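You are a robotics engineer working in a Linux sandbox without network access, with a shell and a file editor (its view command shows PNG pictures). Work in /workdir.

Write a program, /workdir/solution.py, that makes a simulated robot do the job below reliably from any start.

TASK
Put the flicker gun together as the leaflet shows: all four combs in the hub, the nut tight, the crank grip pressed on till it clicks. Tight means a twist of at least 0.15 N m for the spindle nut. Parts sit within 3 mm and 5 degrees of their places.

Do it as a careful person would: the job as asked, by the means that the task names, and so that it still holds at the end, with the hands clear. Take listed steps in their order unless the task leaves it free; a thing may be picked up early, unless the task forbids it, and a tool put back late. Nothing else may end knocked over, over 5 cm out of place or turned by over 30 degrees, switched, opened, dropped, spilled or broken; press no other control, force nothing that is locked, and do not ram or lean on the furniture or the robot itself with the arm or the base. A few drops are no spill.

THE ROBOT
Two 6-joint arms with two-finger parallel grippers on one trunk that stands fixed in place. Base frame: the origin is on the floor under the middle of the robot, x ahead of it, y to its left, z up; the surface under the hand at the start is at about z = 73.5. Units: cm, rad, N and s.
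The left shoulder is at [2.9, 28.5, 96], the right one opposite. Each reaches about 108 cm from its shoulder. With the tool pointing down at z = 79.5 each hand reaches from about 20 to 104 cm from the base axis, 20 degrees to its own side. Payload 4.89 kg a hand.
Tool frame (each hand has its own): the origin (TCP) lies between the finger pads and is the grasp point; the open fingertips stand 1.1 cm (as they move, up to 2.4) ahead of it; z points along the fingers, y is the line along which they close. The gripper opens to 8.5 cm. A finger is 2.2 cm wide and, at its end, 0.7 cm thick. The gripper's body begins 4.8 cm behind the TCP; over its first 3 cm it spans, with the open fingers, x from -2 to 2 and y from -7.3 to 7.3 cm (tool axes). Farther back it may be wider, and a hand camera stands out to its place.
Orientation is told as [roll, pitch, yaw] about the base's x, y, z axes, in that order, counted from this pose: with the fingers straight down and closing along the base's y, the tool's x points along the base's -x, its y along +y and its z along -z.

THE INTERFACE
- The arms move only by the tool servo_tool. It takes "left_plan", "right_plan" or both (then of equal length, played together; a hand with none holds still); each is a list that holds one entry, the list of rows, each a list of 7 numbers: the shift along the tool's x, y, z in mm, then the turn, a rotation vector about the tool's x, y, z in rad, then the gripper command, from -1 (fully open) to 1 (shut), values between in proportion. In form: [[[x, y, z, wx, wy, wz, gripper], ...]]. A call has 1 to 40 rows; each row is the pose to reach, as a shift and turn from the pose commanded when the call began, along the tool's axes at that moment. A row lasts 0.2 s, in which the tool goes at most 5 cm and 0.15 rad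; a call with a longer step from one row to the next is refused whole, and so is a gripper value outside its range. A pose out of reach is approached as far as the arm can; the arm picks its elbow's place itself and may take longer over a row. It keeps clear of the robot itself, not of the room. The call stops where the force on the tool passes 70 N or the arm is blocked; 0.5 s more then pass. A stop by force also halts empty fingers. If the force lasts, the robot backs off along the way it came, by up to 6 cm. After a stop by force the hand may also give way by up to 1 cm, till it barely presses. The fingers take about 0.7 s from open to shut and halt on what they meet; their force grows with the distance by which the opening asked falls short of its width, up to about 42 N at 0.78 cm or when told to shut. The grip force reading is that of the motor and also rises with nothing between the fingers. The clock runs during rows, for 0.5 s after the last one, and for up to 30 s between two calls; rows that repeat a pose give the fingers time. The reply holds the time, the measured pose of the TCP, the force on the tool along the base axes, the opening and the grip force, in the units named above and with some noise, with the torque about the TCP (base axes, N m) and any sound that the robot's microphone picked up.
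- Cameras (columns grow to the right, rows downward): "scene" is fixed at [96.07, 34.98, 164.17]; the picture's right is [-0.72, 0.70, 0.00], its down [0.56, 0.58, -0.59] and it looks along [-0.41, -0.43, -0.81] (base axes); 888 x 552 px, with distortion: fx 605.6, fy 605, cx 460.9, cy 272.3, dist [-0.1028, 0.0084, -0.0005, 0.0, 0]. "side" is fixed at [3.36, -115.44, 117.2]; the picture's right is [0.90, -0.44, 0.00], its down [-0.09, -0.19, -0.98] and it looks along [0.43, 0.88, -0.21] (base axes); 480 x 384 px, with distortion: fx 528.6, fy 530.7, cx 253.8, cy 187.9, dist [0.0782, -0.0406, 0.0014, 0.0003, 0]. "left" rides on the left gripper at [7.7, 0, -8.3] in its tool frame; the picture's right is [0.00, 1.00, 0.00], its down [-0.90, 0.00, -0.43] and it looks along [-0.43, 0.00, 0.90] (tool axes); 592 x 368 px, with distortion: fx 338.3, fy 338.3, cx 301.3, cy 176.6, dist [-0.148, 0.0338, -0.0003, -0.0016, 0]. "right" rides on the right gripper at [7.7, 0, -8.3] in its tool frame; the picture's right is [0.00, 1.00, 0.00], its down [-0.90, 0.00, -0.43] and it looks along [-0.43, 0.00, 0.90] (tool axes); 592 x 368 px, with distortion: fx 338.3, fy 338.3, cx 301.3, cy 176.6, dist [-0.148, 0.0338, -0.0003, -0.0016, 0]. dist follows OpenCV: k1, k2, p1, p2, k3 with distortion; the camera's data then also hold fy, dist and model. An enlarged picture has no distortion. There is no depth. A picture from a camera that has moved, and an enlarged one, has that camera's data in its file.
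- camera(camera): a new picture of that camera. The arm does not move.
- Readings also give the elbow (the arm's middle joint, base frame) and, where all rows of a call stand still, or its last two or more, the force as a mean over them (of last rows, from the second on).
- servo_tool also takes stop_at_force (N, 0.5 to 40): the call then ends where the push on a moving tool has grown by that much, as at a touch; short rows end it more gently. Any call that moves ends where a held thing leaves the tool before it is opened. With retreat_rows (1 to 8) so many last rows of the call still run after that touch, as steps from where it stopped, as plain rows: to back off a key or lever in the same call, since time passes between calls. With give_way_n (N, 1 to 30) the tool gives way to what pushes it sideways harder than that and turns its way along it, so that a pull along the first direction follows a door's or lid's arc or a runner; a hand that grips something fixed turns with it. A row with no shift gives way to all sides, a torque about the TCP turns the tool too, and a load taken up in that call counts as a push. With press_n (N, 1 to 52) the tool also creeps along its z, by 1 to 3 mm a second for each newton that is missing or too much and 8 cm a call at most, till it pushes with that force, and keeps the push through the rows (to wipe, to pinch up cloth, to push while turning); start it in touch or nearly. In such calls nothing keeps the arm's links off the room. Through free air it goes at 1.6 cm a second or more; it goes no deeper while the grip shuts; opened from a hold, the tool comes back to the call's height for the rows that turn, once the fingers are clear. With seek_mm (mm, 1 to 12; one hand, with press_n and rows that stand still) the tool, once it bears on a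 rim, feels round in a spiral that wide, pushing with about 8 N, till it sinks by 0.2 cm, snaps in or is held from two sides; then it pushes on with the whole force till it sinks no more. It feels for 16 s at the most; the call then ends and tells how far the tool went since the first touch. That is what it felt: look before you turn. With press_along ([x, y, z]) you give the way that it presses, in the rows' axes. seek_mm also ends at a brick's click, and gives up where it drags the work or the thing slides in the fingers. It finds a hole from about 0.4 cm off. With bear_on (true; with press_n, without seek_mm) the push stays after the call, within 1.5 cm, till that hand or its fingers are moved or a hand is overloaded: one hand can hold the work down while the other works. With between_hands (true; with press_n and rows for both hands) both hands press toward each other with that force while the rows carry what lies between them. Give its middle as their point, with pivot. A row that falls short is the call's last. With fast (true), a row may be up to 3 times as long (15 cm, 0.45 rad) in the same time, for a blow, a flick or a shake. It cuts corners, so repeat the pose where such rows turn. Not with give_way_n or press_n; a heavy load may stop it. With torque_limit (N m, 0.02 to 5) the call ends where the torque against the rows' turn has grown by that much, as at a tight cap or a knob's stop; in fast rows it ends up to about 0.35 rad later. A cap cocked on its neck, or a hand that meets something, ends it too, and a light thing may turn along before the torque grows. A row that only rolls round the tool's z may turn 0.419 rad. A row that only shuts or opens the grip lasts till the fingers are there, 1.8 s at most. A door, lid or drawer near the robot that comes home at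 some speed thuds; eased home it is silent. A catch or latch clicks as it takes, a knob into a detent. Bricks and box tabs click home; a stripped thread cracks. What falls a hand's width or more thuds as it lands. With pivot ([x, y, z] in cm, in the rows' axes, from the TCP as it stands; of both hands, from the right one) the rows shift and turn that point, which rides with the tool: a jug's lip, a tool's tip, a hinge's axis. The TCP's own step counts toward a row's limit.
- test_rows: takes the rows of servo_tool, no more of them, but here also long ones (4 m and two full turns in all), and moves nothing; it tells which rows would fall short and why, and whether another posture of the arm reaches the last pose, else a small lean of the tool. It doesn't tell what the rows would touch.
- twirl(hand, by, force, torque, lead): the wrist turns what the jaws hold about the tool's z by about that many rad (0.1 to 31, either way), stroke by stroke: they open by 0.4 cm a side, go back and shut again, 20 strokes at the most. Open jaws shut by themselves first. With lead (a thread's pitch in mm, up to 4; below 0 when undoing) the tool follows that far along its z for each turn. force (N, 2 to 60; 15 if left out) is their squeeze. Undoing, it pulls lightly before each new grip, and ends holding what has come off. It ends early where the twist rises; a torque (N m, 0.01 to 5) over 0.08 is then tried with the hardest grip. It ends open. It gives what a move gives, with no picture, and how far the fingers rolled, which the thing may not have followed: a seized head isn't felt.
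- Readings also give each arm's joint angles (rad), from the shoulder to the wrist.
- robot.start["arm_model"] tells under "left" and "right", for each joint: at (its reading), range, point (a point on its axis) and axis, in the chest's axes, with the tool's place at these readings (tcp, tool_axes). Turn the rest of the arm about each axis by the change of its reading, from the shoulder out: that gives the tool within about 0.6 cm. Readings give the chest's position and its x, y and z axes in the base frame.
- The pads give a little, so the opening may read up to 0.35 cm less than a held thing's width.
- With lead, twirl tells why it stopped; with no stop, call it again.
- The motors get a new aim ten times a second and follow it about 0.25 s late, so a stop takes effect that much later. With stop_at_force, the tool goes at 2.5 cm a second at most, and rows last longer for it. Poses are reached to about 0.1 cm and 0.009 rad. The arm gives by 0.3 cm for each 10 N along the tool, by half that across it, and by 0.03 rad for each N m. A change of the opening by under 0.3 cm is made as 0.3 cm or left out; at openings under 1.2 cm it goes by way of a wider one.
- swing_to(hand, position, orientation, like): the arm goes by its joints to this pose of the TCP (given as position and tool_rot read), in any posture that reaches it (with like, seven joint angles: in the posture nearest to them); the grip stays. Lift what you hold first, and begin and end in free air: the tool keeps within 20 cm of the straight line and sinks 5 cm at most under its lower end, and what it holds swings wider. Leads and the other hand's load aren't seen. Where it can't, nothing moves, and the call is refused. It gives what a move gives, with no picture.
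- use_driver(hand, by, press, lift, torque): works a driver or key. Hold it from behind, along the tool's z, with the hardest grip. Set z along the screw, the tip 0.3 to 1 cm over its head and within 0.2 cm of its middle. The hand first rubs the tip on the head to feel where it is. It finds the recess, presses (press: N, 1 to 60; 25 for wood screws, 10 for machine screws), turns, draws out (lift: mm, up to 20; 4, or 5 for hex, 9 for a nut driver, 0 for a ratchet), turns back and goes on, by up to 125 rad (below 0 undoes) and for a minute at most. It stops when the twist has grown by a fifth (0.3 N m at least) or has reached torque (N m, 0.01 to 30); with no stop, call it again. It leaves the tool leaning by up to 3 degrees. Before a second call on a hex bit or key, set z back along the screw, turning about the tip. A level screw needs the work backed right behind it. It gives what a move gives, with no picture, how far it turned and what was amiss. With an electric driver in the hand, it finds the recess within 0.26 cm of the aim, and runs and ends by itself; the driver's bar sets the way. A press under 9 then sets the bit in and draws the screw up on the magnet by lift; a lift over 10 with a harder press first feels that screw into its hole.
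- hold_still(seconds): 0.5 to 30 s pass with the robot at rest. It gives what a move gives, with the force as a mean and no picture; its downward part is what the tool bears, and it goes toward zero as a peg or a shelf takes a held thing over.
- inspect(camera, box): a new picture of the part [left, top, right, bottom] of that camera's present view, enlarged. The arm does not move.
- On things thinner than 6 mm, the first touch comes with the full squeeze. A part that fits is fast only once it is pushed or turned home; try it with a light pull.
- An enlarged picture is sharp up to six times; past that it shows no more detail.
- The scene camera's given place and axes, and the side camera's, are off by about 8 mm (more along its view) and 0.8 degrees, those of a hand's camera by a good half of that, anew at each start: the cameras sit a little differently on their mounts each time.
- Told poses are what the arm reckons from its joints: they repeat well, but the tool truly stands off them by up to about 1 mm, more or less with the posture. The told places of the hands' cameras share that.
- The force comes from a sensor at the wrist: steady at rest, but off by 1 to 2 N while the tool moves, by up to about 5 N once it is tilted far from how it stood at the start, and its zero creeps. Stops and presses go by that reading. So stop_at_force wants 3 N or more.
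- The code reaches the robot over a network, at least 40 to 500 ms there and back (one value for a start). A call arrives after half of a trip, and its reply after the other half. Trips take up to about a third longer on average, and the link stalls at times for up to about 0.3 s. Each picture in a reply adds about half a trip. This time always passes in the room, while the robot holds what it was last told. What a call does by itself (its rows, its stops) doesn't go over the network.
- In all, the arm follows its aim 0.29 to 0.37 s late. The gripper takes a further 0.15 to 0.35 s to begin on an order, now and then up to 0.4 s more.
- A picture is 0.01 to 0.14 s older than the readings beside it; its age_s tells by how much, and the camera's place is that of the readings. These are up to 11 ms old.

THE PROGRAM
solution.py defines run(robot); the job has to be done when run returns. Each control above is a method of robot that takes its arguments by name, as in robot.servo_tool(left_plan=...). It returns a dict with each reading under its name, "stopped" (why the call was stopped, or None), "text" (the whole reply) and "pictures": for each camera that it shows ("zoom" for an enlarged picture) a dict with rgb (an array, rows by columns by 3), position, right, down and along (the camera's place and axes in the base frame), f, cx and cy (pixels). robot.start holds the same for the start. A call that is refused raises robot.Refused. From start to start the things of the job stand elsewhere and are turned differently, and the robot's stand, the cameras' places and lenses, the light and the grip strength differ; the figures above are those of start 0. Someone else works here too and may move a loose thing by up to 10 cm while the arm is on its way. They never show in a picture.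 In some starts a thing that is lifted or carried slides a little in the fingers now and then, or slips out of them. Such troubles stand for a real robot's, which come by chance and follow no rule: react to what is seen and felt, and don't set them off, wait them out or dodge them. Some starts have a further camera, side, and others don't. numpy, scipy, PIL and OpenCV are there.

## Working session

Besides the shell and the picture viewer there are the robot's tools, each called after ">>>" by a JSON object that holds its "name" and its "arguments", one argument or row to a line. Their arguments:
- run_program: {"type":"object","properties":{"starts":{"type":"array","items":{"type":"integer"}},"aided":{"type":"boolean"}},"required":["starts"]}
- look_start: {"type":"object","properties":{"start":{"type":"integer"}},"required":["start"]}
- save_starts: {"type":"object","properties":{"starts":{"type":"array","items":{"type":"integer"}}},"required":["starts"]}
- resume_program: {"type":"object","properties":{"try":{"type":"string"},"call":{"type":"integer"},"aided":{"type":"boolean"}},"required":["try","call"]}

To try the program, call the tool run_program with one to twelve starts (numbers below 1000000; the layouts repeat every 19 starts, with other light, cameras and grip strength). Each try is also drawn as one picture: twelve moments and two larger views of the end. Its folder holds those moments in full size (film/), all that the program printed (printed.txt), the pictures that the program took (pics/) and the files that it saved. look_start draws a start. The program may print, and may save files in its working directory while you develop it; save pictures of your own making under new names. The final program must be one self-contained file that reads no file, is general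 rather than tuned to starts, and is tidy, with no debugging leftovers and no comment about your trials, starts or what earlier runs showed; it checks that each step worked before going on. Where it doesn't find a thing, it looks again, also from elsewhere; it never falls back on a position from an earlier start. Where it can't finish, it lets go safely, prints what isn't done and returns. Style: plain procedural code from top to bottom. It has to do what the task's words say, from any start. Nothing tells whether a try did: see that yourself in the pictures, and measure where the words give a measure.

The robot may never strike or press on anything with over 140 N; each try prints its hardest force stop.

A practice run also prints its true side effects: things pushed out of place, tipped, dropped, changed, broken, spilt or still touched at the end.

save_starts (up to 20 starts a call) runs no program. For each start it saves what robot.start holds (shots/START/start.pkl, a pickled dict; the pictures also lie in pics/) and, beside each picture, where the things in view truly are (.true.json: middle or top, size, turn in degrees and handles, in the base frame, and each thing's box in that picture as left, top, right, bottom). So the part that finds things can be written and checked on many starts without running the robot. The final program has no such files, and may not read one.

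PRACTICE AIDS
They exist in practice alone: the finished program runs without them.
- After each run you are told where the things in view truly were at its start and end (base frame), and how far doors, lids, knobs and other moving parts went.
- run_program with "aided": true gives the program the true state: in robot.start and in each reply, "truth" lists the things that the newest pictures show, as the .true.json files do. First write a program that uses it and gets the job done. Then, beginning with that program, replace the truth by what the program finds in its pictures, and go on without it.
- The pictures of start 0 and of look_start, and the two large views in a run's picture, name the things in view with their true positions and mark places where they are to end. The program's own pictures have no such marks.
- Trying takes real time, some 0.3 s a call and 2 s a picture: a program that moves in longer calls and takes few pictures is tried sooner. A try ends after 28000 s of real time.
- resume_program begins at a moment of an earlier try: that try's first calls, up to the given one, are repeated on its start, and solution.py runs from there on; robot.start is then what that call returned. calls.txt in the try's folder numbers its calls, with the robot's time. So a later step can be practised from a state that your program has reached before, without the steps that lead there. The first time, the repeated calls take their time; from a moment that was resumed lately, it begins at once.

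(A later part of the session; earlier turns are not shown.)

```bash
cd /workdir; cat dev/p4_plan.py dev/p5_see.py
```

```text
# ---------------------------------------------------------------- choosing grasps and viewpoints
# A thing is a dict with its name and pose. The parts fitted so far have their poses in the drum's frame.

def gun_parts():
    fitted = [{"name": part["name"], "pose": state["drum"] @ part["pose"]} for part in state["fitted"]]
    return [{"name": "drum", "pose": state["drum"]}] + fitted


def other_things(thing):
    return gun_parts() + [other for other in state["loose"] if other is not thing]


def centre_of(thing):
    return apply(thing["pose"], middle(MODELS[thing["name"]]))


def floor_under(points, margin=0.15):
    on_board = (np.abs(apply(inv(state["board"]), points)[..., :2]) < BOARD_OUTLINE[2] + margin).all(-1)
    return state["board"][2, 3] - BOARD_THICKNESS * ~on_board


def obstacles(things):
    """Points that fill the things, the board's fittings, whatever was bumped into, and the leaflet's place."""
    fittings = MODELS["board"]["edges"][:, :3]
    points = np.vstack([apply(thing["pose"], MODELS[thing["name"]]["edges"][:, :3]) for thing in things]
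                       + [apply(state["board"], fittings[fittings[:, 2] > 0.1])] + state["felt"])
    points = points[np.argsort(-points[:, 2])]
    tops = points[np.unique(np.round(points[:, :2] / 0.3), axis=0, return_index=True)[1]]
    columns = np.vstack([tops - depth * UP for depth in range(18)])
    leaflet = [[20 + x, y, 1.5 * x] for x in np.arange(0, 19, 1.5) for y in range(-45, 46, 3)]
    return np.vstack([columns[columns[:, 2] > state["board"][2, 3] - 0.5], apply(state["board"], leaflet)])


def gap(points, hulls):
    return min((points @ planes[:, :3].T + planes[:, 3]).max(1).min(initial=9) for planes in hulls)


def crowding(hand, tool, openings, cloud, least=0.2):
    """How tight it is for the hand at this pose; infinite where it would touch something."""
    corners = apply(tool, np.vstack([piece for opening in openings for piece in gripper_corners(opening)]))
    if (corners[:, 2] - floor_under(corners)).min() < least - 0.05:
        return np.inf
    local = apply(inv(tool), cloud)
    local = local[(np.abs(local - [2, 0, -8]) < [11, 10, 13]).all(1)]
    joints = wrist(hand, tool[:3, 3], tool[:3, 2])[2]
    room = min(*(gap(local, gripper_hulls(opening)) for opening in openings),
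               norm(cloud[::4, None] - joints, axis=2).min() - 8.5)
    return np.inf if room < least else 0.8 * max(1 + least - room, 0) ** 2


# For each part: its width between the pads, the opening to take it with, the lowest place on it for a
# fingertip, the steepest pitch of the hand on it, and the holds, best first. A hold is the point (x, z)
# that the fingers close on and how far their tips pass it.
GRASPS = {"hub": (5.0, 6.6, 0, 1.1, [(0, 7.0, 1.1)]),
          "comb": (0.2, 2.0, 0, 0.55, [(2.4, 7.2, 1.2), (3.1, 7.5, 0.9), (3.7, 7.7, 0.7)]),
          "roller": (1.8, 3.4, 0, 1.1, [(0, 7.2, 1.2), (0, 6.5, 0.2)]),
          "cover": (3.4, 5.2, 0.45, 0.3, [(0, 1.2, 0.65), (0, 1.2, 0.45)]),
          "crank": (2.7, 4.4, 0.1, 0.4, [(0, 0.9, 0.6), (1.8, 0.7, 0.4), (0, 1.2, 0.3)]),
          "nut": (2.6, 4.2, 0.1, 1.1, [(0, 1.1, 0.65), (0, 1.1, 0.4), (0, 1.2, 0.25)]),
          "grip": (3.1, 4.7, 0, 1.1, [(0, 3.7, 1.1), (0, 3.7, 0.75), (0, 3.8, 0.4)])}


@lru_cache(None)
def holds_on(name):
    """Tool poses in the part's frame, closing along its y, that leave the part itself clear; and their costs."""
    width, opening, lowest, steepest, holds = GRASPS[name]
    poses, costs = [], []
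    for rank, (x, z, depth) in enumerate(holds):
        for pitch in 0.09 * np.arange(-(steepest // 0.09), steepest // 0.09 + 1):
            for yaw in (0, PI) if name in ("comb", "crank") else (0,):
                pose = pointing([x, 0, z], yaw, pitch) @ shift(0, 0, depth - fingertip(width))
                body = apply(inv(pose), MODELS[name]["edges"][:, :3])
                if (apply(pose, gripper_corners(width)[0])[:, 2].min() > lowest
                        and gap(body, gripper_hulls(opening)) > 0.25):
                    poses.append(pose)
                    costs.append(0.5 * rank + (3.0 if name == "comb" and yaw else 0))
    return np.array(poses), np.array(costs)


def grasps_on(thing):
    poses, costs = holds_on(thing["name"])
    if thing["name"] in ("comb", "crank"):
        return poses, costs
    upward = thing["pose"][2, :3]
    spins = [turn(0, 0, np.arctan2(upward[1], upward[0]) + k * PI / 12) for k in range(24)]
    return np.concatenate([spin @ poses for spin in spins]), np.tile(costs, 24)


def plan(thing, seats, rise, favourite, square_on=False):
    """The easiest hand, grasp and seat for moving the thing, or None. It comes down on a seat from rise above it."""
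    width, opening = GRASPS[thing["name"]][:2]
    grasps, costs = grasps_on(thing)
    picks, puts = thing["pose"] @ grasps, np.array(seats)[:, None] @ grasps
    costs = costs + np.where(np.abs(picks[:, 2, 1]) > 0.45, np.inf, 8 * picks[:, 2, 1] ** 2 * (tilt_of(thing["pose"]) > 0.6))
    if square_on:
        costs = np.where(grasps[:, 2, 2] < -0.9999, costs, np.inf)
    cloud, best, least = obstacles(other_things(thing)), None, np.inf
    for hand in sorted(SIDE, key=lambda side: side != favourite):
        totals = (costs + 0.6 * (hand != favourite) + strain(hand, shift(0, 0, 2) @ picks)
                  + strain(hand, shift(0, 0, rise) @ puts))
        at_pick, looked_at = {}, 0
        for index in np.argsort(totals, axis=None):
            seat, grasp = np.unravel_index(index, totals.shape)
            if totals[seat, grasp] >= least or looked_at > 600:
                break
            if grasp not in at_pick:
                at_pick[grasp] = crowding(hand, picks[grasp], (width, opening), cloud)
            total = totals[seat, grasp] + at_pick[grasp]
            if total < least:
                looked_at += 1
                total += crowding(hand, puts[seat, grasp], (width, width + 1.1), cloud)
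            if total < least:
                best, least = (hand, grasps[grasp], int(seat)), total
    return best


def viewpoints(hand, points, distance, slants, things):
    """Tool poses, well apart, from which the camera has a clear view of the points."""
    centre, cloud, chosen = points.mean(0), obstacles(things), []
    hulls = behind({"blockers": []}, things)["blockers"]
    choices = [(yaw, slant, far) for yaw in np.arange(16) * PI / 8 for slant in (0.15, 0.3, 0.45, 0.6, 0.75, 0.9)
               for far in (1, 1.25, 1.6)]
    tools = np.array([viewpoint(centre, distance * far, yaw, slant) for yaw, slant, far in choices])
    _, slant, far = np.transpose(choices)
    effort = strain(hand, tools) + 3 * (far - 1) + 0.1 * np.abs(wrist_roll(hand, tools) - wrist_roll(hand, tool_pose(hand)))
    for wanted in slants:
        costs = effort + 8 * (slant - wanted) ** 2
        for tool in chosen:
            apart = Rotation.from_matrix((inv(tool) @ tools)[:, :3, :3]).magnitude()
            costs = costs + 2 * np.maximum(1.6 - apart, 0) ** 2
        best, least = None, np.inf
        for index in np.argsort(costs):
            if costs[index] >= least:
                break
            cost = costs[index] + crowding(hand, tools[index], (FULL_OPENING,), cloud, 2.0)
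            if cost < least:
                cost += 6 * hidden(points[::len(points) // 30 + 1], (tools[index] @ CAMERA)[:3, 3], hulls).mean()
            if cost < least:
                best, least = tools[index], cost
        if best is None:
            raise Trouble(f"the {hand} camera can't be brought to look at {centre.round()}")
        chosen.append(best)
    return chosen


def nearer_hand(point):
    return min(SIDE, key=lambda hand: norm(point - state[hand]["shoulder"]))


# ---------------------------------------------------------------- finding things

def resting_guesses(name, centre):
    """The ways in which the thing may stand or lie with its middle at this point."""
    yaws = np.arange(24) * PI / 12
    standing = {"hub": yaws[:6], "roller": yaws[:1], "nut": yaws[:1], "grip": yaws[:1]}.get(name, yaws)
    turns = [turn(0, 0, yaw) for yaw in standing]
    if name in ("hub", "roller", "nut", "grip"):
        turns += [turn(0, 0, yaw) @ turn(0, PI / 2, 0) for yaw in (yaws if name in ("grip", "nut") else yaws[:12])]
    if name == "nut":
        turns += [turn(0, 0, yaw) @ turn(0, 0.7, 0) for yaw in yaws[::2]]
    return [shift(*centre) @ way @ shift(*-middle(MODELS[name])) for way in turns]


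def search(name, guesses, views, span):
    """Match the guesses, then try tipped and spun versions of the best one for as long as that helps."""
    model = MODELS[name]
    pose, quality = match(model, guesses, views, span)
    twists = [(0.2, 0, 0), (-0.2, 0, 0), (0, 0.2, 0), (0, -0.2, 0), (0, 0, 0)]
    twists += [(0, 0, k * PI / 12) for k in range(1, 6) if name == "hub"]
    for _ in range(3):
        other, better = match(model, [pose @ turned_about(middle(model), *twist) for twist in twists], views,
                              (0.6, 0.6, 0.6), keep=len(twists))
        gain = better - quality
        if gain > 0:
            pose, quality = other, better
        if gain < 0.02:
            break
    return pose, quality


def examine(hand, thing):
    """Look at a loose thing from close by, correct its pose, and give the views."""
    name, centre = thing["name"], centre_of(thing)
    radius = norm(MODELS[name]["edges"][:, :3] - middle(MODELS[name]), axis=1).max()
    others, views = other_things(thing), []
    set_opening(hand, FULL_OPENING)
    for tool in viewpoints(hand, points_of(name, thing["pose"]), max(19, 2.2 * radius), (0.6, 0.5), others):
        travel(hand, tool)
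        views.append(behind(look(hand, centre, radius + 1.5), others))
    pose, quality = search(name, resting_guesses(name, centre) + [thing["pose"]], views, (2.2, 2.2, 1.5))
    if quality < 0.4:
        raise Trouble(f"the {name} isn't seen where it was")
    thing["pose"] = pose
    return views


def calibrate(hand):
    """Find how the camera sits on the hand, and the drum's pose, from views all round the drum."""
    model, drum, views = MODELS["drum"], state["drum"], []
    points = points_of("drum", drum)
    use(hand)
    for tool in viewpoints(hand, points[points[:, 2] > drum[2, 3] + 8], 26, (0.75, 0.3, 0.3, 0.15), gun_parts() + state["loose"]):
        travel(hand, tool)
        views.append(look(hand, points, 1.2))
    seen = [match(model, [drum], [view], (2.5, 2.5, 0), np.array([0.01, 0.01, 0.1, 1, 1, 1]))[0] for view in views]
    mount = state[hand]["mount"]
    for reach in (3, 3, 3, 3, 2):
        rows, offsets, weights = [], [], []
        for view, own in zip(views, seen):
            points, slopes, found, weight = edge_equations(model, own, view, reach)
            camera = view["tool"] @ mount
            change = view["camera"] @ inv(camera) @ drum @ inv(own)
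            offsets.append(found - (slopes * (apply(change, points) - points)).sum(1))
            rows.append(np.c_[np.cross(points - drum[:3, 3], slopes), slopes,
                              -np.cross(points - camera[:3, 3], slopes) @ camera[:3, :3], -slopes @ camera[:3, :3]])
            weights.append(weight)
        rows, offsets, weights = np.vstack(rows), np.concatenate(offsets), np.concatenate(weights)
        stiffness = 1 / np.r_[LEVEL, FREE] ** 2
        step = robust_solution(rows, offsets, weights, max(reach, np.abs(offsets).mean() * 5), stiffness, np.zeros(12))
        drum = nudged(drum, step[:6], drum[:3, 3])
        mount = mount @ shift(*step[9:]) @ turn(*step[6:9])
    if min(support(model, drum, {**view, "camera": view["tool"] @ mount}) for view in views) < 0.4:
        raise Trouble(f"the {hand} camera's views of the drum don't agree")
    state[hand]["mount"] = mount
    state.update(drum=drum, looked_with=hand)


def gun_model():
    return joined(MODELS["drum"], *[moved(MODELS[part["name"]], part["pose"]) for part in state["fitted"]])


def held_things(hand, view):
    held = state[hand]["held"]
    return [{"name": held["name"], "pose": view["tool"] @ held["pose"]}] if held else []


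def inspect_gun(hand):
    """Measure the drum's pose afresh, and give the views."""
    model, views = gun_model(), []
    points = apply(state["drum"], model["edges"][::5, :3])
    use(hand)
    if not state[hand]["held"]:
        set_opening(hand, FULL_OPENING)
    for tool in viewpoints(hand, points[points[:, 2] > state["drum"][2, 3] + 8], 26, (0.35, 0.6), other_things(None)):
        travel(hand, tool)
        view = look(hand, points, 0.8)
        views.append(behind(view, held_things(hand, view)))
    drum, quality = match(model, [state["drum"] @ turn(0, 0, yaw) for yaw in (0, -0.1, 0.1)], views, (1.5, 1.5, 0), LEVEL, 2)
    if quality < 0.35:
        raise Trouble("the drum isn't seen where it was")
    state.update(drum=drum, looked_with=hand)
    return views


def measure_part(index, views):
    """The pose in the drum's frame that the views show for a fitted part, and its support."""
    parts = gun_parts()
    part = parts.pop(index + 1)
    pose, quality = match(MODELS[part["name"]], [part["pose"]], [behind(view, parts) for view in views], (0.2, 0.2, 0.8))
    return inv(state["drum"]) @ pose, quality
```

```bash
cd /workdir; cat dev/p6_job.py dev/dbg.py dev/t4.py dev/off.py dev/mos.py; cat tmp/plan_test.py
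```

```text
# ---------------------------------------------------------------- taking and fitting parts

STEPS = ["hub", "comb", "comb", "comb", "comb", "roller", "cover", "crank", "nut", "grip"]
# Heights above its seat at which a part first meets something on its way down.
ENTRIES = {"hub": (13.2, 12.0), "comb": (8.4,), "roller": (9.7,), "cover": (4.6, 3.4, 1.1), "crank": (2.9, 1.7),
           "nut": (1.1,), "grip": (1.2,)}


def fitted(name):
    return [part["pose"] for part in state["fitted"] if part["name"] == name]


def seats_for(name):
    """Every pose in the drum's frame that the part may take in the gun."""
    quarters = [turn(0, 0, k * PI / 2) for k in range(4)]
    spins = [turn(0, 0, k * PI / 12) for k in range(24)]
    if name == "hub":
        return [shift(0, 0, 0.3) @ quarter for quarter in quarters]
    if name == "comb":
        slots = [fitted("hub")[0] @ quarter @ shift(SLOT_RADIUS, 0, 0) for quarter in quarters]
        return [slot for slot in slots if all(norm(slot[:3, 3] - comb[:3, 3]) > 1 for comb in fitted("comb"))]
    if name == "roller":
        return [shift(*ROLLER_PIN, 0.3) @ spin for spin in spins]
    if name == "cover":
        return [shift(0, 0, 8.9)]
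    if name == "crank":
        return [shift(0, 0, 10.6)]
    if name == "nut":
        return [shift(0, 0, 12.4) @ spin for spin in spins]
    return [fitted("crank")[0] @ shift(*CRANK_PIN, 1.0) @ spin for spin in spins]


def lower(hand, depth, slow_at, force):
    """Go straight down, gently near the depths at which a touch is expected, until the force has grown."""
    depths = [0.0]
    while depths[-1] < depth:
        gentle = any(-0.5 < depths[-1] - touch < 0.25 for touch in slow_at)
        depths.append(min(depths[-1] + (0.07 if gentle else 0.3), depth))
    start = tool_pose(hand)
    return follow(hand, [shift(0, 0, -d) @ start for d in depths[1:]], stop_at_force=force)["stopped"]


def check_width(hand, name):
    if abs(reading(hand, "width") - GRASPS[name][0]) > (0.12 if name == "comb" else 0.4):
        raise Trouble(f"the fingers read {reading(hand, 'width')} cm, so they don't hold the {name} properly")


def take(hand, thing, grasp, views):
    name, model = thing["name"], MODELS[thing["name"]]
    set_opening(hand, GRASPS[name][1])
    travel(hand, shift(0, 0, 5) @ thing["pose"] @ grasp)
    view = behind(look(hand, points_of(name, thing["pose"]), 0.8), other_things(thing))
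    if match(model, [thing["pose"]], [view], (0, 0, 0), TIGHT * 5)[1] < 0.25:
        raise Trouble(f"the {name} is no longer where it was seen")
    pose = thing["pose"] = refine(model, thing["pose"], views + [view], FREE, (6, 4, 3))
    goal = pose @ grasp
    move(hand, shift(0, 0, 2.4) @ goal, 1.0, stop_at_force=8)
    settle(hand, shift(0, 0, 2.4) @ goal, within=0.06)
    depth = tool_pose(hand)[2, 3] - goal[2, 3]
    if lower(hand, depth, (depth - 0.4, depth), 5):
        if tool_pose(hand)[2, 3] - goal[2, 3] > 0.3:
            pads = gripper_corners(GRASPS[name][1])
            state["felt"].append(apply(tool_pose(hand), np.vstack([pads[0][1::2], pads[3][1::2]])))
            move_by(hand, (0, 0, 4))
            raise Trouble(f"a finger met something beside the {name}")
        move_by(hand, (0, 0, 0.1))
    set_opening(hand, 0)
    in_hand = inv(tool_pose(hand)) @ pose
    pinch = apply(in_hand @ grasp, [0, 0, 1.5])
    state[hand]["held"] = {"name": name, "pose": shift(0, -pinch[1], 0) @ in_hand, "from": thing}
    check_width(hand, name)
    move_by(hand, (0, 0, 2.5), 0.4)
    check_width(hand, name)


def check_hold(hand):
    """Look at the held part, and follow it if it has slid or turned between the pads."""
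    held = state[hand]["held"]
    name, model = held["name"], MODELS[held["name"]]
    check_width(hand, name)
    view = look(hand, points_of(name, tool_pose(hand) @ held["pose"]), 0.8)
    view.update(camera=state[hand]["mount"], blockers=moved_hulls(view["blockers"], inv(view["tool"])))
    kept = refine(model, held["pose"], [view], TIGHT, (6, 4, 3))
    guesses = [turned_about([0, 0, 1.3], 0, angle, 0) @ held["pose"] for angle in np.linspace(-0.3, 0.3, 13)]
    slid, quality = match(model, guesses, [view], (1.0, 0, 1.5), np.array([0.005, 0.1, 0.005, 0.3, 0.02, 0.3]))
    held["pose"] = slid if quality > support(model, kept, view) + 0.08 else kept


def check_seat(hand, seat):
    """Look at the seat past the held part, and correct the drum's pose by what shows there."""
    model, place = gun_model(), apply(state["drum"] @ seat, [0, 0, ENTRIES[state[hand]["held"]["name"]][-1]])
    view = look(hand, place, 4.0)
    view = behind(view, held_things(hand, view))
    if visible_edges(model, state["drum"], view)[3].sum() < 200:
        return
    drum, quality = match(model, [state["drum"]], [view], (0.3, 0.3, 0), np.array([1e-5, 1e-5, 0.002, 0.1, 0.1, 0.003]))
    if quality < 0.25:
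        raise Trouble("the gun isn't seen where it was")
    state["drum"] = drum


def height_over(hand, seat):
    return (inv(seat) @ tool_pose(hand) @ state[hand]["held"]["pose"])[2, 3]


def insert(hand, seat, entries, home):
    """Slide the held part down to within home of the seat; where it catches, lift it and try a little aside."""
    in_hand = state[hand]["held"]["pose"]
    rings = [(0, 0)] + [(0.09 * ring, k * PI / (3 * ring)) for ring in (1, 2) for k in range(6 * ring)]
    height = entries[0] + 0.3
    move(hand, seat @ shift(0, 0, height + 0.3) @ inv(in_hand), 1.0, stop_at_force=8)
    for count, (radius, angle) in enumerate(rings):
        aim = seat @ shift(radius * np.cos(angle), radius * np.sin(angle), height) @ turn(0, 0, 0.03 * (0, 1, -1)[count % 3])
        settle(hand, aim @ inv(in_hand), in_hand[:3, 3])
        while True:
            before = height_over(hand, seat)
            lower(hand, before + 0.4, [before - entry for entry in (*entries, home, 0)], 6)
            height = height_over(hand, seat)
            if height < home:
                return
            if before - height < 0.12:
                break
        height += 0.25
        move_by(hand, (0, 0, 0.25))
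    raise Trouble(f"the {state[hand]['held']['name']} catches {height:.1f} cm above its seat")


def release(hand):
    set_opening(hand, GRASPS[state[hand]["held"]["name"]][0] + 1.1)
    state[hand]["held"] = None
    move_by(hand, (0, 0, 4), 1.0)


def screw_on(hand, seat):
    for _ in range(8):
        reply = call("twirl", hand=hand, by=12, force=20, lead=1.0, torque=0.25)
        state[hand]["grip"] = None
        if "torque" in str(reply["stopped"]):
            return
    raise Trouble("the nut doesn't come tight")


def press_on(hand, seat):
    for force in (15, 30, 42, 52):
        reply = follow(hand, [tool_pose(hand)] * 8, press_n=force, press_along=(-tool_pose(hand)[2, :3]).tolist())
        if "click" in reply["text"]:
            return
    raise Trouble("the grip doesn't click on")


def fit(hand, seat):
    """Carry the held part to its seat (in the drum's frame) and put it on."""
    name = state[hand]["held"]["name"]
    above = state["drum"] @ seat
    above[2, 3] = max(state["ceiling"], above[2, 3] + ENTRIES[name][0] + 2)
    travel(hand, above @ inv(state[hand]["held"]["pose"]))
    check_hold(hand)
    check_seat(hand, seat)
    insert(hand, state["drum"] @ seat, ENTRIES[name], {"nut": 0.9, "grip": 0.7}.get(name, 0.2))
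    if name == "nut":
        screw_on(hand, seat)
    if name == "grip":
        press_on(hand, seat)
    release(hand)


def install(name):
    thing = max((thing for thing in state["loose"] if thing["name"] == name), key=lambda thing: thing["pose"][0, 3])
    rise = ENTRIES[name][0] + 0.5
    hand = nearer_hand(centre_of(thing))
    for _ in range(2):
        use(hand)
        if state["looked_with"] != hand:
            inspect_gun(hand)
        views = examine(hand, thing)
        seats = seats_for(name)
        choice = plan(thing, [state["drum"] @ seat for seat in seats], rise, hand, name == "nut")
        if choice is None:
            raise Trouble(f"no grasp on the {name} lets it be fitted")
        if choice[0] == hand:
            break
        hand = choice[0]
    take(hand, thing, choice[1], views)
    state["loose"] = [other for other in state["loose"] if other is not thing]
    fit(hand, seats[choice[2]])
    part = {"name": name, "pose": seats[choice[2]]}
    state["fitted"].append(part)
    state["ceiling"] = max(points_of(thing["name"], thing["pose"])[:, 2].max() for thing in gun_parts()) + 1.5
    pose, quality = measure_part(len(state["fitted"]) - 1, inspect_gun(hand))
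    if name in ("hub", "cover", "crank"):
        part["pose"] = shift(pose[0, 3], pose[1, 3], part["pose"][2, 3]) @ turn(0, 0, heading(pose))


def begin(robot):
    state.update(robot=robot, reply=robot.start, ceiling=TABLE + 16, loose=[], fitted=[], felt=[], looked_with=None)
    for hand in SIDE:
        lens = robot.camera(camera=hand)["pictures"][hand]
        state[hand] = {"grip": None, "held": None, "mount": CAMERA, "lens": lens,
                       "shoulder": np.array([6.0, 42.0 * SIDE[hand], 96.0])}
        set_opening(hand, FULL_OPENING)


import pickle, time, json, sys
DBG = {'n': 0, 't0': time.time(), 'tag': 'x', 'last': []}
NAMES = {'slotted hub':'hub','spring comb':'comb','flick roller':'roller','side cover':'cover','crank':'crank','spindle nut':'nut','crank grip':'grip','gun drum':'drum','flicker gun work board':'board'}
def fmt(T):
    return '[%.2f %.2f %.2f] lean %.1f %.1f head %.1f' % (*T[:3, 3], *np.degrees(lean_of(T[:3, 2]))[:2], np.degrees(heading(T)))
def log(*a): print('[%.0f|%.0f|c%d]' % (state['reply']['t'], time.time()-DBG['t0'], DBG.get('calls', 0)), *a)
def true_things(reply=None):
    t = (reply or state['reply']).get('truth') or []
    return t['things'] if isinstance(t, dict) else t
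def tr(name): return [(t['centre'], t['yaw'], t['tilt']) for t in true_things() if NAMES.get(t['name']) == name]
def status(hand):
    r = state['reply']
    return 'F %s M %s w %s %s' % (r[hand+'_ft_force'], r[hand+'_wrist_torque'], r[hand+'_width'], [l[:150] for l in r['text'].split('\n') if not l.startswith(('left', 'right', 'chest', 't:'))])
def wrapped(f):
    name = f.__name__[2:]; inner = globals()[name]
    globals()[name] = lambda *a, **k: f(inner, *a, **k)
@wrapped
def w_call(inner, control, **k):
    r = inner(control, **k); DBG['calls'] = DBG.get('calls', 0) + 1
    extra = [l for l in r['text'].split('\n') if not l.startswith(('left', 'right', 'chest', 't:'))]
    if control != 'inspect' and extra and not (len(extra) == 1 and 'changed by as much' in extra[0]): log('   >', control, [l[:200] for l in extra], k.get('press_n', ''))
    return r
@wrapped
def w_look(inner, hand, *a, **k):
    v = inner(hand, *a, **k); DBG['n'] += 1
    caller = sys._getframe(2).f_code.co_name
    v['id'] = 'v%03d_%s_%s' % (DBG['n'], DBG['tag'], caller)
    keep = {k: x for k, x in v.items() if isinstance(k, str) and k not in ('gx', 'gy')}
    keep.update(hand=hand, truth=true_things(), mount=state[hand]['mount'], held=state[hand]['held'], drum=state.get('drum'), fitted=state['fitted'], loose=state['loose'], width=float(reading(hand, 'width')))
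    pickle.dump(keep, open(v['id'] + '.pkl', 'wb'))
    return v
@wrapped
def w_match(inner, model, guesses, views, *a, **k):
    pose, q = inner(model, guesses, views, *a, **k)
    caller = sys._getframe(2).f_code.co_name
    name = next((n for n, m in MODELS.items() if m is model), 'gun')
    if caller in ('check_hold', 'check_seat', 'take', 'inspect_gun', 'measure_part'):
        log('  ', caller, name, 'q %.2f' % q, 'change', fmt(inv(guesses[len(guesses)//2 if caller == 'check_hold' else 0]) @ pose), views[-1]['id'][:4])
    if caller != 'calibrate':
        for v in views:
            im = np.ascontiguousarray(v['rgb'][:, :, ::-1])
            for x, y in visible_edges(model, pose, v)[1]: cv2.circle(im, (int(x*16), int(y*16)), 11, (0, 255, 0), -1, cv2.LINE_AA, 4)
            cv2.imwrite(v['id'] + ('_part' if caller == 'measure_part' else '') + '.jpg', im)
    return pose, q
@wrapped
def w_search(inner, name, *a, **k):
    pose, q = inner(name, *a, **k); log('   search', name, 'q %.2f' % q, fmt(pose), 'centre', apply(pose, middle(MODELS[name])).round(2), 'true', tr(name)[:4], a[1][-1]['id'][:4]); return pose, q
@wrapped
def w_plan(inner, thing, seats, rise, *a, **k):
    t = time.process_time(); r = inner(thing, seats, rise, *a, **k)
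    if r is None: log('   plan none'); return r
    def d(T): return 'tilt %.0f stretch %.1f roll %.2f' % (np.degrees(np.arccos(min(1, -T[2,2]))), wrist(r[0], T[:3,3], T[:3,2])[0], wrist_roll(r[0], T))
    log('   plan', r[0], 'grasp', fmt(r[1] @ DOWN), 'seat', r[2], '| pick', d(thing['pose'] @ r[1]), '| put', d(shift(0,0,rise) @ seats[r[2]] @ r[1]), 'cpu %.1f' % (time.process_time()-t)); return r
@wrapped
def w_lower(inner, hand, depth, slow, force):
    r = inner(hand, depth, slow, force); held = state[hand]['held']
    where = fmt(inv(DBG['seat']) @ tool_pose(hand) @ held['pose']) if held and 'seat' in DBG else reading(hand, 'position')
    log('   lower', bool(r), where, status(hand).split(" ['stopped")[0]); return r
@wrapped
def w_insert(inner, hand, seat, *a, **k):
    DBG['seat'] = seat; return inner(hand, seat, *a, **k)
@wrapped
def w_check_hold(inner, hand):
    was = state[hand]['held']['pose']; r = inner(hand); log('   hold taken', fmt(inv(was) @ state[hand]['held']['pose']), 'w', reading(hand, 'width'), tr(state[hand]['held']['name'])[:1], 'believed', centre_of({'name': state[hand]['held']['name'], 'pose': tool_pose(hand) @ state[hand]['held']['pose']}).round(2)); return r
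@wrapped
def w_calibrate(inner, hand):
    inner(hand); m = inv(CAMERA) @ state[hand]['mount']; log('calibrated', hand, m[:3,3].round(2), np.degrees(rotvec(m)).round(2), 'drum', fmt(state['drum']), tr('drum'))
@wrapped
def w_install(inner, name):
    DBG['tag'] = name; save_state(); log('==', name); r = inner(name); log('   true', tr(name), tr('drum')); return r
def save_state():
    keep = {k: v for k, v in state.items() if k not in ('robot', 'reply')}
    pickle.dump(keep, open('state_c%d.pkl' % DBG.get('calls', 0), 'wb'))
def true_pose(t):
    n = NAMES[t['name']]; c = np.array(t['centre']); R = turn(0, 0, np.radians(t['yaw'] + (90 if n in ('cover', 'drum', 'board') else 0)))
    if n == 'board': return shift(c[0], c[1], 74.4) @ R
    if n == 'drum': return shift(*c) @ R @ shift(1.6, 2.6, -6.7)
    return shift(*c) @ R @ shift(*-middle(MODELS[n]))
def aided_survey():
    seen = {}
    for hand, ys in (('right', (-42, -2)), ('left', (40,))):
        use(hand)
        for k, y in enumerate(ys):
            for x in (40, 63, 86)[::-1 if k else 1]:
                point = np.array([x, y, TABLE + 2.0])
                tool = viewpoint(point + [7, 0, 0], 46, 0, 0.2 if x < 50 else 0.35 if x < 80 else 0.6)
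                travel(hand, tool)
                look(hand, point + box(-14, 14, -25, 25, 0, 0))
                for t in true_things(): seen[t['name'], tuple(t['centre'])] = t
    for t in seen.values():
        n = NAMES.get(t['name'])
        if n is None: log('other', t); continue
        if n in ('drum', 'board'): state[n] = true_pose(t)
        else: state['loose'].append({'name': n, 'pose': shift(0.4, -0.3, 0) @ true_pose(t)})
    log('survey', [(t['name'], centre_of(t).round(1).tolist()) for t in state['loose']])
def run(robot):
    begin(robot); aided_survey()
    for hand in ('left', 'right'): calibrate(hand)
    for name in STEPS: install(name)
    for hand in SIDE: park(hand)
    log('end')
import pickle, glob, json, sys, os, time
for _f in sorted(glob.glob('/workdir/dev/p[0-9]_*.py')): exec(open(_f).read())
def loadv(f):
    v, items = pickle.load(open(f,'rb')); add_gradients(v); return v, items
def drawn(view, *items, s=1):
    im = cv2.resize(np.ascontiguousarray(view['rgb'][:, :, ::-1]), None, fx=s, fy=s, interpolation=cv2.INTER_CUBIC)
    for model, pose in items:
        for u, v in (visible_edges(MODELS[model] if isinstance(model, str) else model, pose, view)[1]+0.5)*s-0.5:
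            cv2.circle(im, (int(u*16), int(v*16)), 12, (0, 255, 0), -1, cv2.LINE_AA, 4)
    return im
def fmt(T): return '%s lean %s head %.1f' % (T[:3, 3].round(3), np.degrees(lean_of(T[:3, 2]))[:2].round(2), np.degrees(heading(T)))
def mosaic(ims, cols, out='/workdir/tmp/m.png'):
    H=max(i.shape[0] for i in ims); W=max(i.shape[1] for i in ims)
    ims=[cv2.copyMakeBorder(i,0,H-i.shape[0],0,W-i.shape[1],0) for i in ims]
    while len(ims)%cols: ims.append(ims[0]*0)
    cv2.imwrite(out,np.vstack([np.hstack(ims[i:i+cols]) for i in range(0,len(ims),cols)]))
def shapefit(make, p, groups, reaches=(10,8,6,4,3,3), prior=0.3):
    "groups: list of [pose, views]"
    from scipy.optimize import least_squares
    from scipy.spatial import cKDTree
    p=np.array(p,float); p0=p.copy()
    for reach in reaches:
        m=make(p); R=[];O=[];W=[]; n=len(p)+6*len(groups)
        for gi,(pose,views) in enumerate(groups):
            for v in views:
                pts,sl,off,w=edge_equations(m,pose,v,reach)
                idx=cKDTree(apply(pose,m['edges'][:,:3])).query(pts)[1]
                rows=np.zeros((len(pts),n)); rows[:,len(p)+6*gi:len(p)+6*gi+6]=np.c_[np.cross(pts-pose[:3,3],sl),sl]
                for k in range(len(p)):
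                    q=p.copy(); q[k]+=1e-6; e=make(q)['edges']
                    if len(e)!=len(m['edges']): q[k]-=2e-6; e=2*m['edges']-make(q)['edges']
                    rows[:,k]=(((e[idx,:3]-m['edges'][idx,:3])@pose[:3,:3].T)*sl).sum(1)/1e-6
                R.append(rows);O.append(off);W.append(w)
        st=np.r_[1/np.broadcast_to(prior,p.shape)**2, np.ones(6*len(groups))]
        step=robust_solution(np.vstack(R),np.concatenate(O),np.concatenate(W),reach,st,np.r_[p0-p,np.zeros(6*len(groups))])
        p+=step[:len(p)]
        for gi,g in enumerate(groups): g[0]=nudged(g[0],step[len(p)+6*gi:len(p)+6*gi+6],g[0][:3,3])
    return p
import sys, cv2, numpy as np
out, cols, sc = sys.argv[1], int(sys.argv[2]), float(sys.argv[3])
ims=[]
for f in sys.argv[4:]:
    im=cv2.imread(f)
    if im is None: print('missing',f); continue
    im=cv2.resize(im,None,fx=sc,fy=sc,interpolation=cv2.INTER_CUBIC if sc>1 else cv2.INTER_AREA)
    cv2.putText(im,f.split('/')[-1][:-4] if 'runs' not in f else f.split('/')[1][:3]+' '+f.split('/')[-1][:-4],(4,16),0,0.55,(0,255,255),1)
    ims.append(im)
H=max(i.shape[0] for i in ims); W=max(i.shape[1] for i in ims)
ims=[cv2.copyMakeBorder(i,0,H-i.shape[0],0,W-i.shape[1],0) for i in ims]
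while len(ims)%cols: ims.append(ims[0]*0)
cv2.imwrite(out,np.vstack([np.hstack(ims[i:i+cols]) for i in range(0,len(ims),cols)]))
import glob
for _f in sorted(glob.glob('/workdir/dev/p[0-9]_*.py')): exec(open(_f).read())
exec(open('/workdir/dev/dbg.py').read())
print({n: len(holds_on(n)[0]) for n in GRASPS})
for s in map(int, sys.argv[1:]):
    st=pickle.load(open(f'/workdir/shots/{s}/start.pkl','rb'))
    state.update(reply=st, loose=[], fitted=[], felt=[])
    for h in SIDE: state[h]={'shoulder':np.array([6.0, 42.0 * SIDE[h], 96.0])}
    seen={(t['name'],tuple(t['centre'])):t for f in glob.glob(f'/workdir/shots/{s}/pics/*.true.json') for t in json.load(open(f))['things']}
    for t in seen.values():
        n=NAMES[t['name']]
        if n in('drum','board'): state[n]=true_pose(t)
        else:
            p=true_pose(t)
            if t['tilt']>30: p=p@turned_about(middle(MODELS[n]),0,np.radians(t['tilt']),0)
            state['loose'].append({'name':n,'pose':p})
    print('start',s)
    for name in STEPS:
        c=[t for t in state['loose'] if t['name']==name]
        if not c: print('missing',name); continue
        thing=max(c,key=lambda t:t['pose'][0,3]); h=nearer_hand(centre_of(thing)); seats=seats_for(name)
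        t0=time.process_time(); viewpoints(h, points_of(name,thing['pose']),19,(0.6,0.5),other_things(thing)); print(name,'vp %.1f'%(time.process_time()-t0),end='')
        r=plan(thing,[state['drum']@x for x in seats],ENTRIES[name][0]+0.5,h,name=='nut')
        state['loose']=[o for o in state['loose'] if o is not thing]; state['fitted'].append({'name':name,'pose':seats[r[2] if r else 0]})
```

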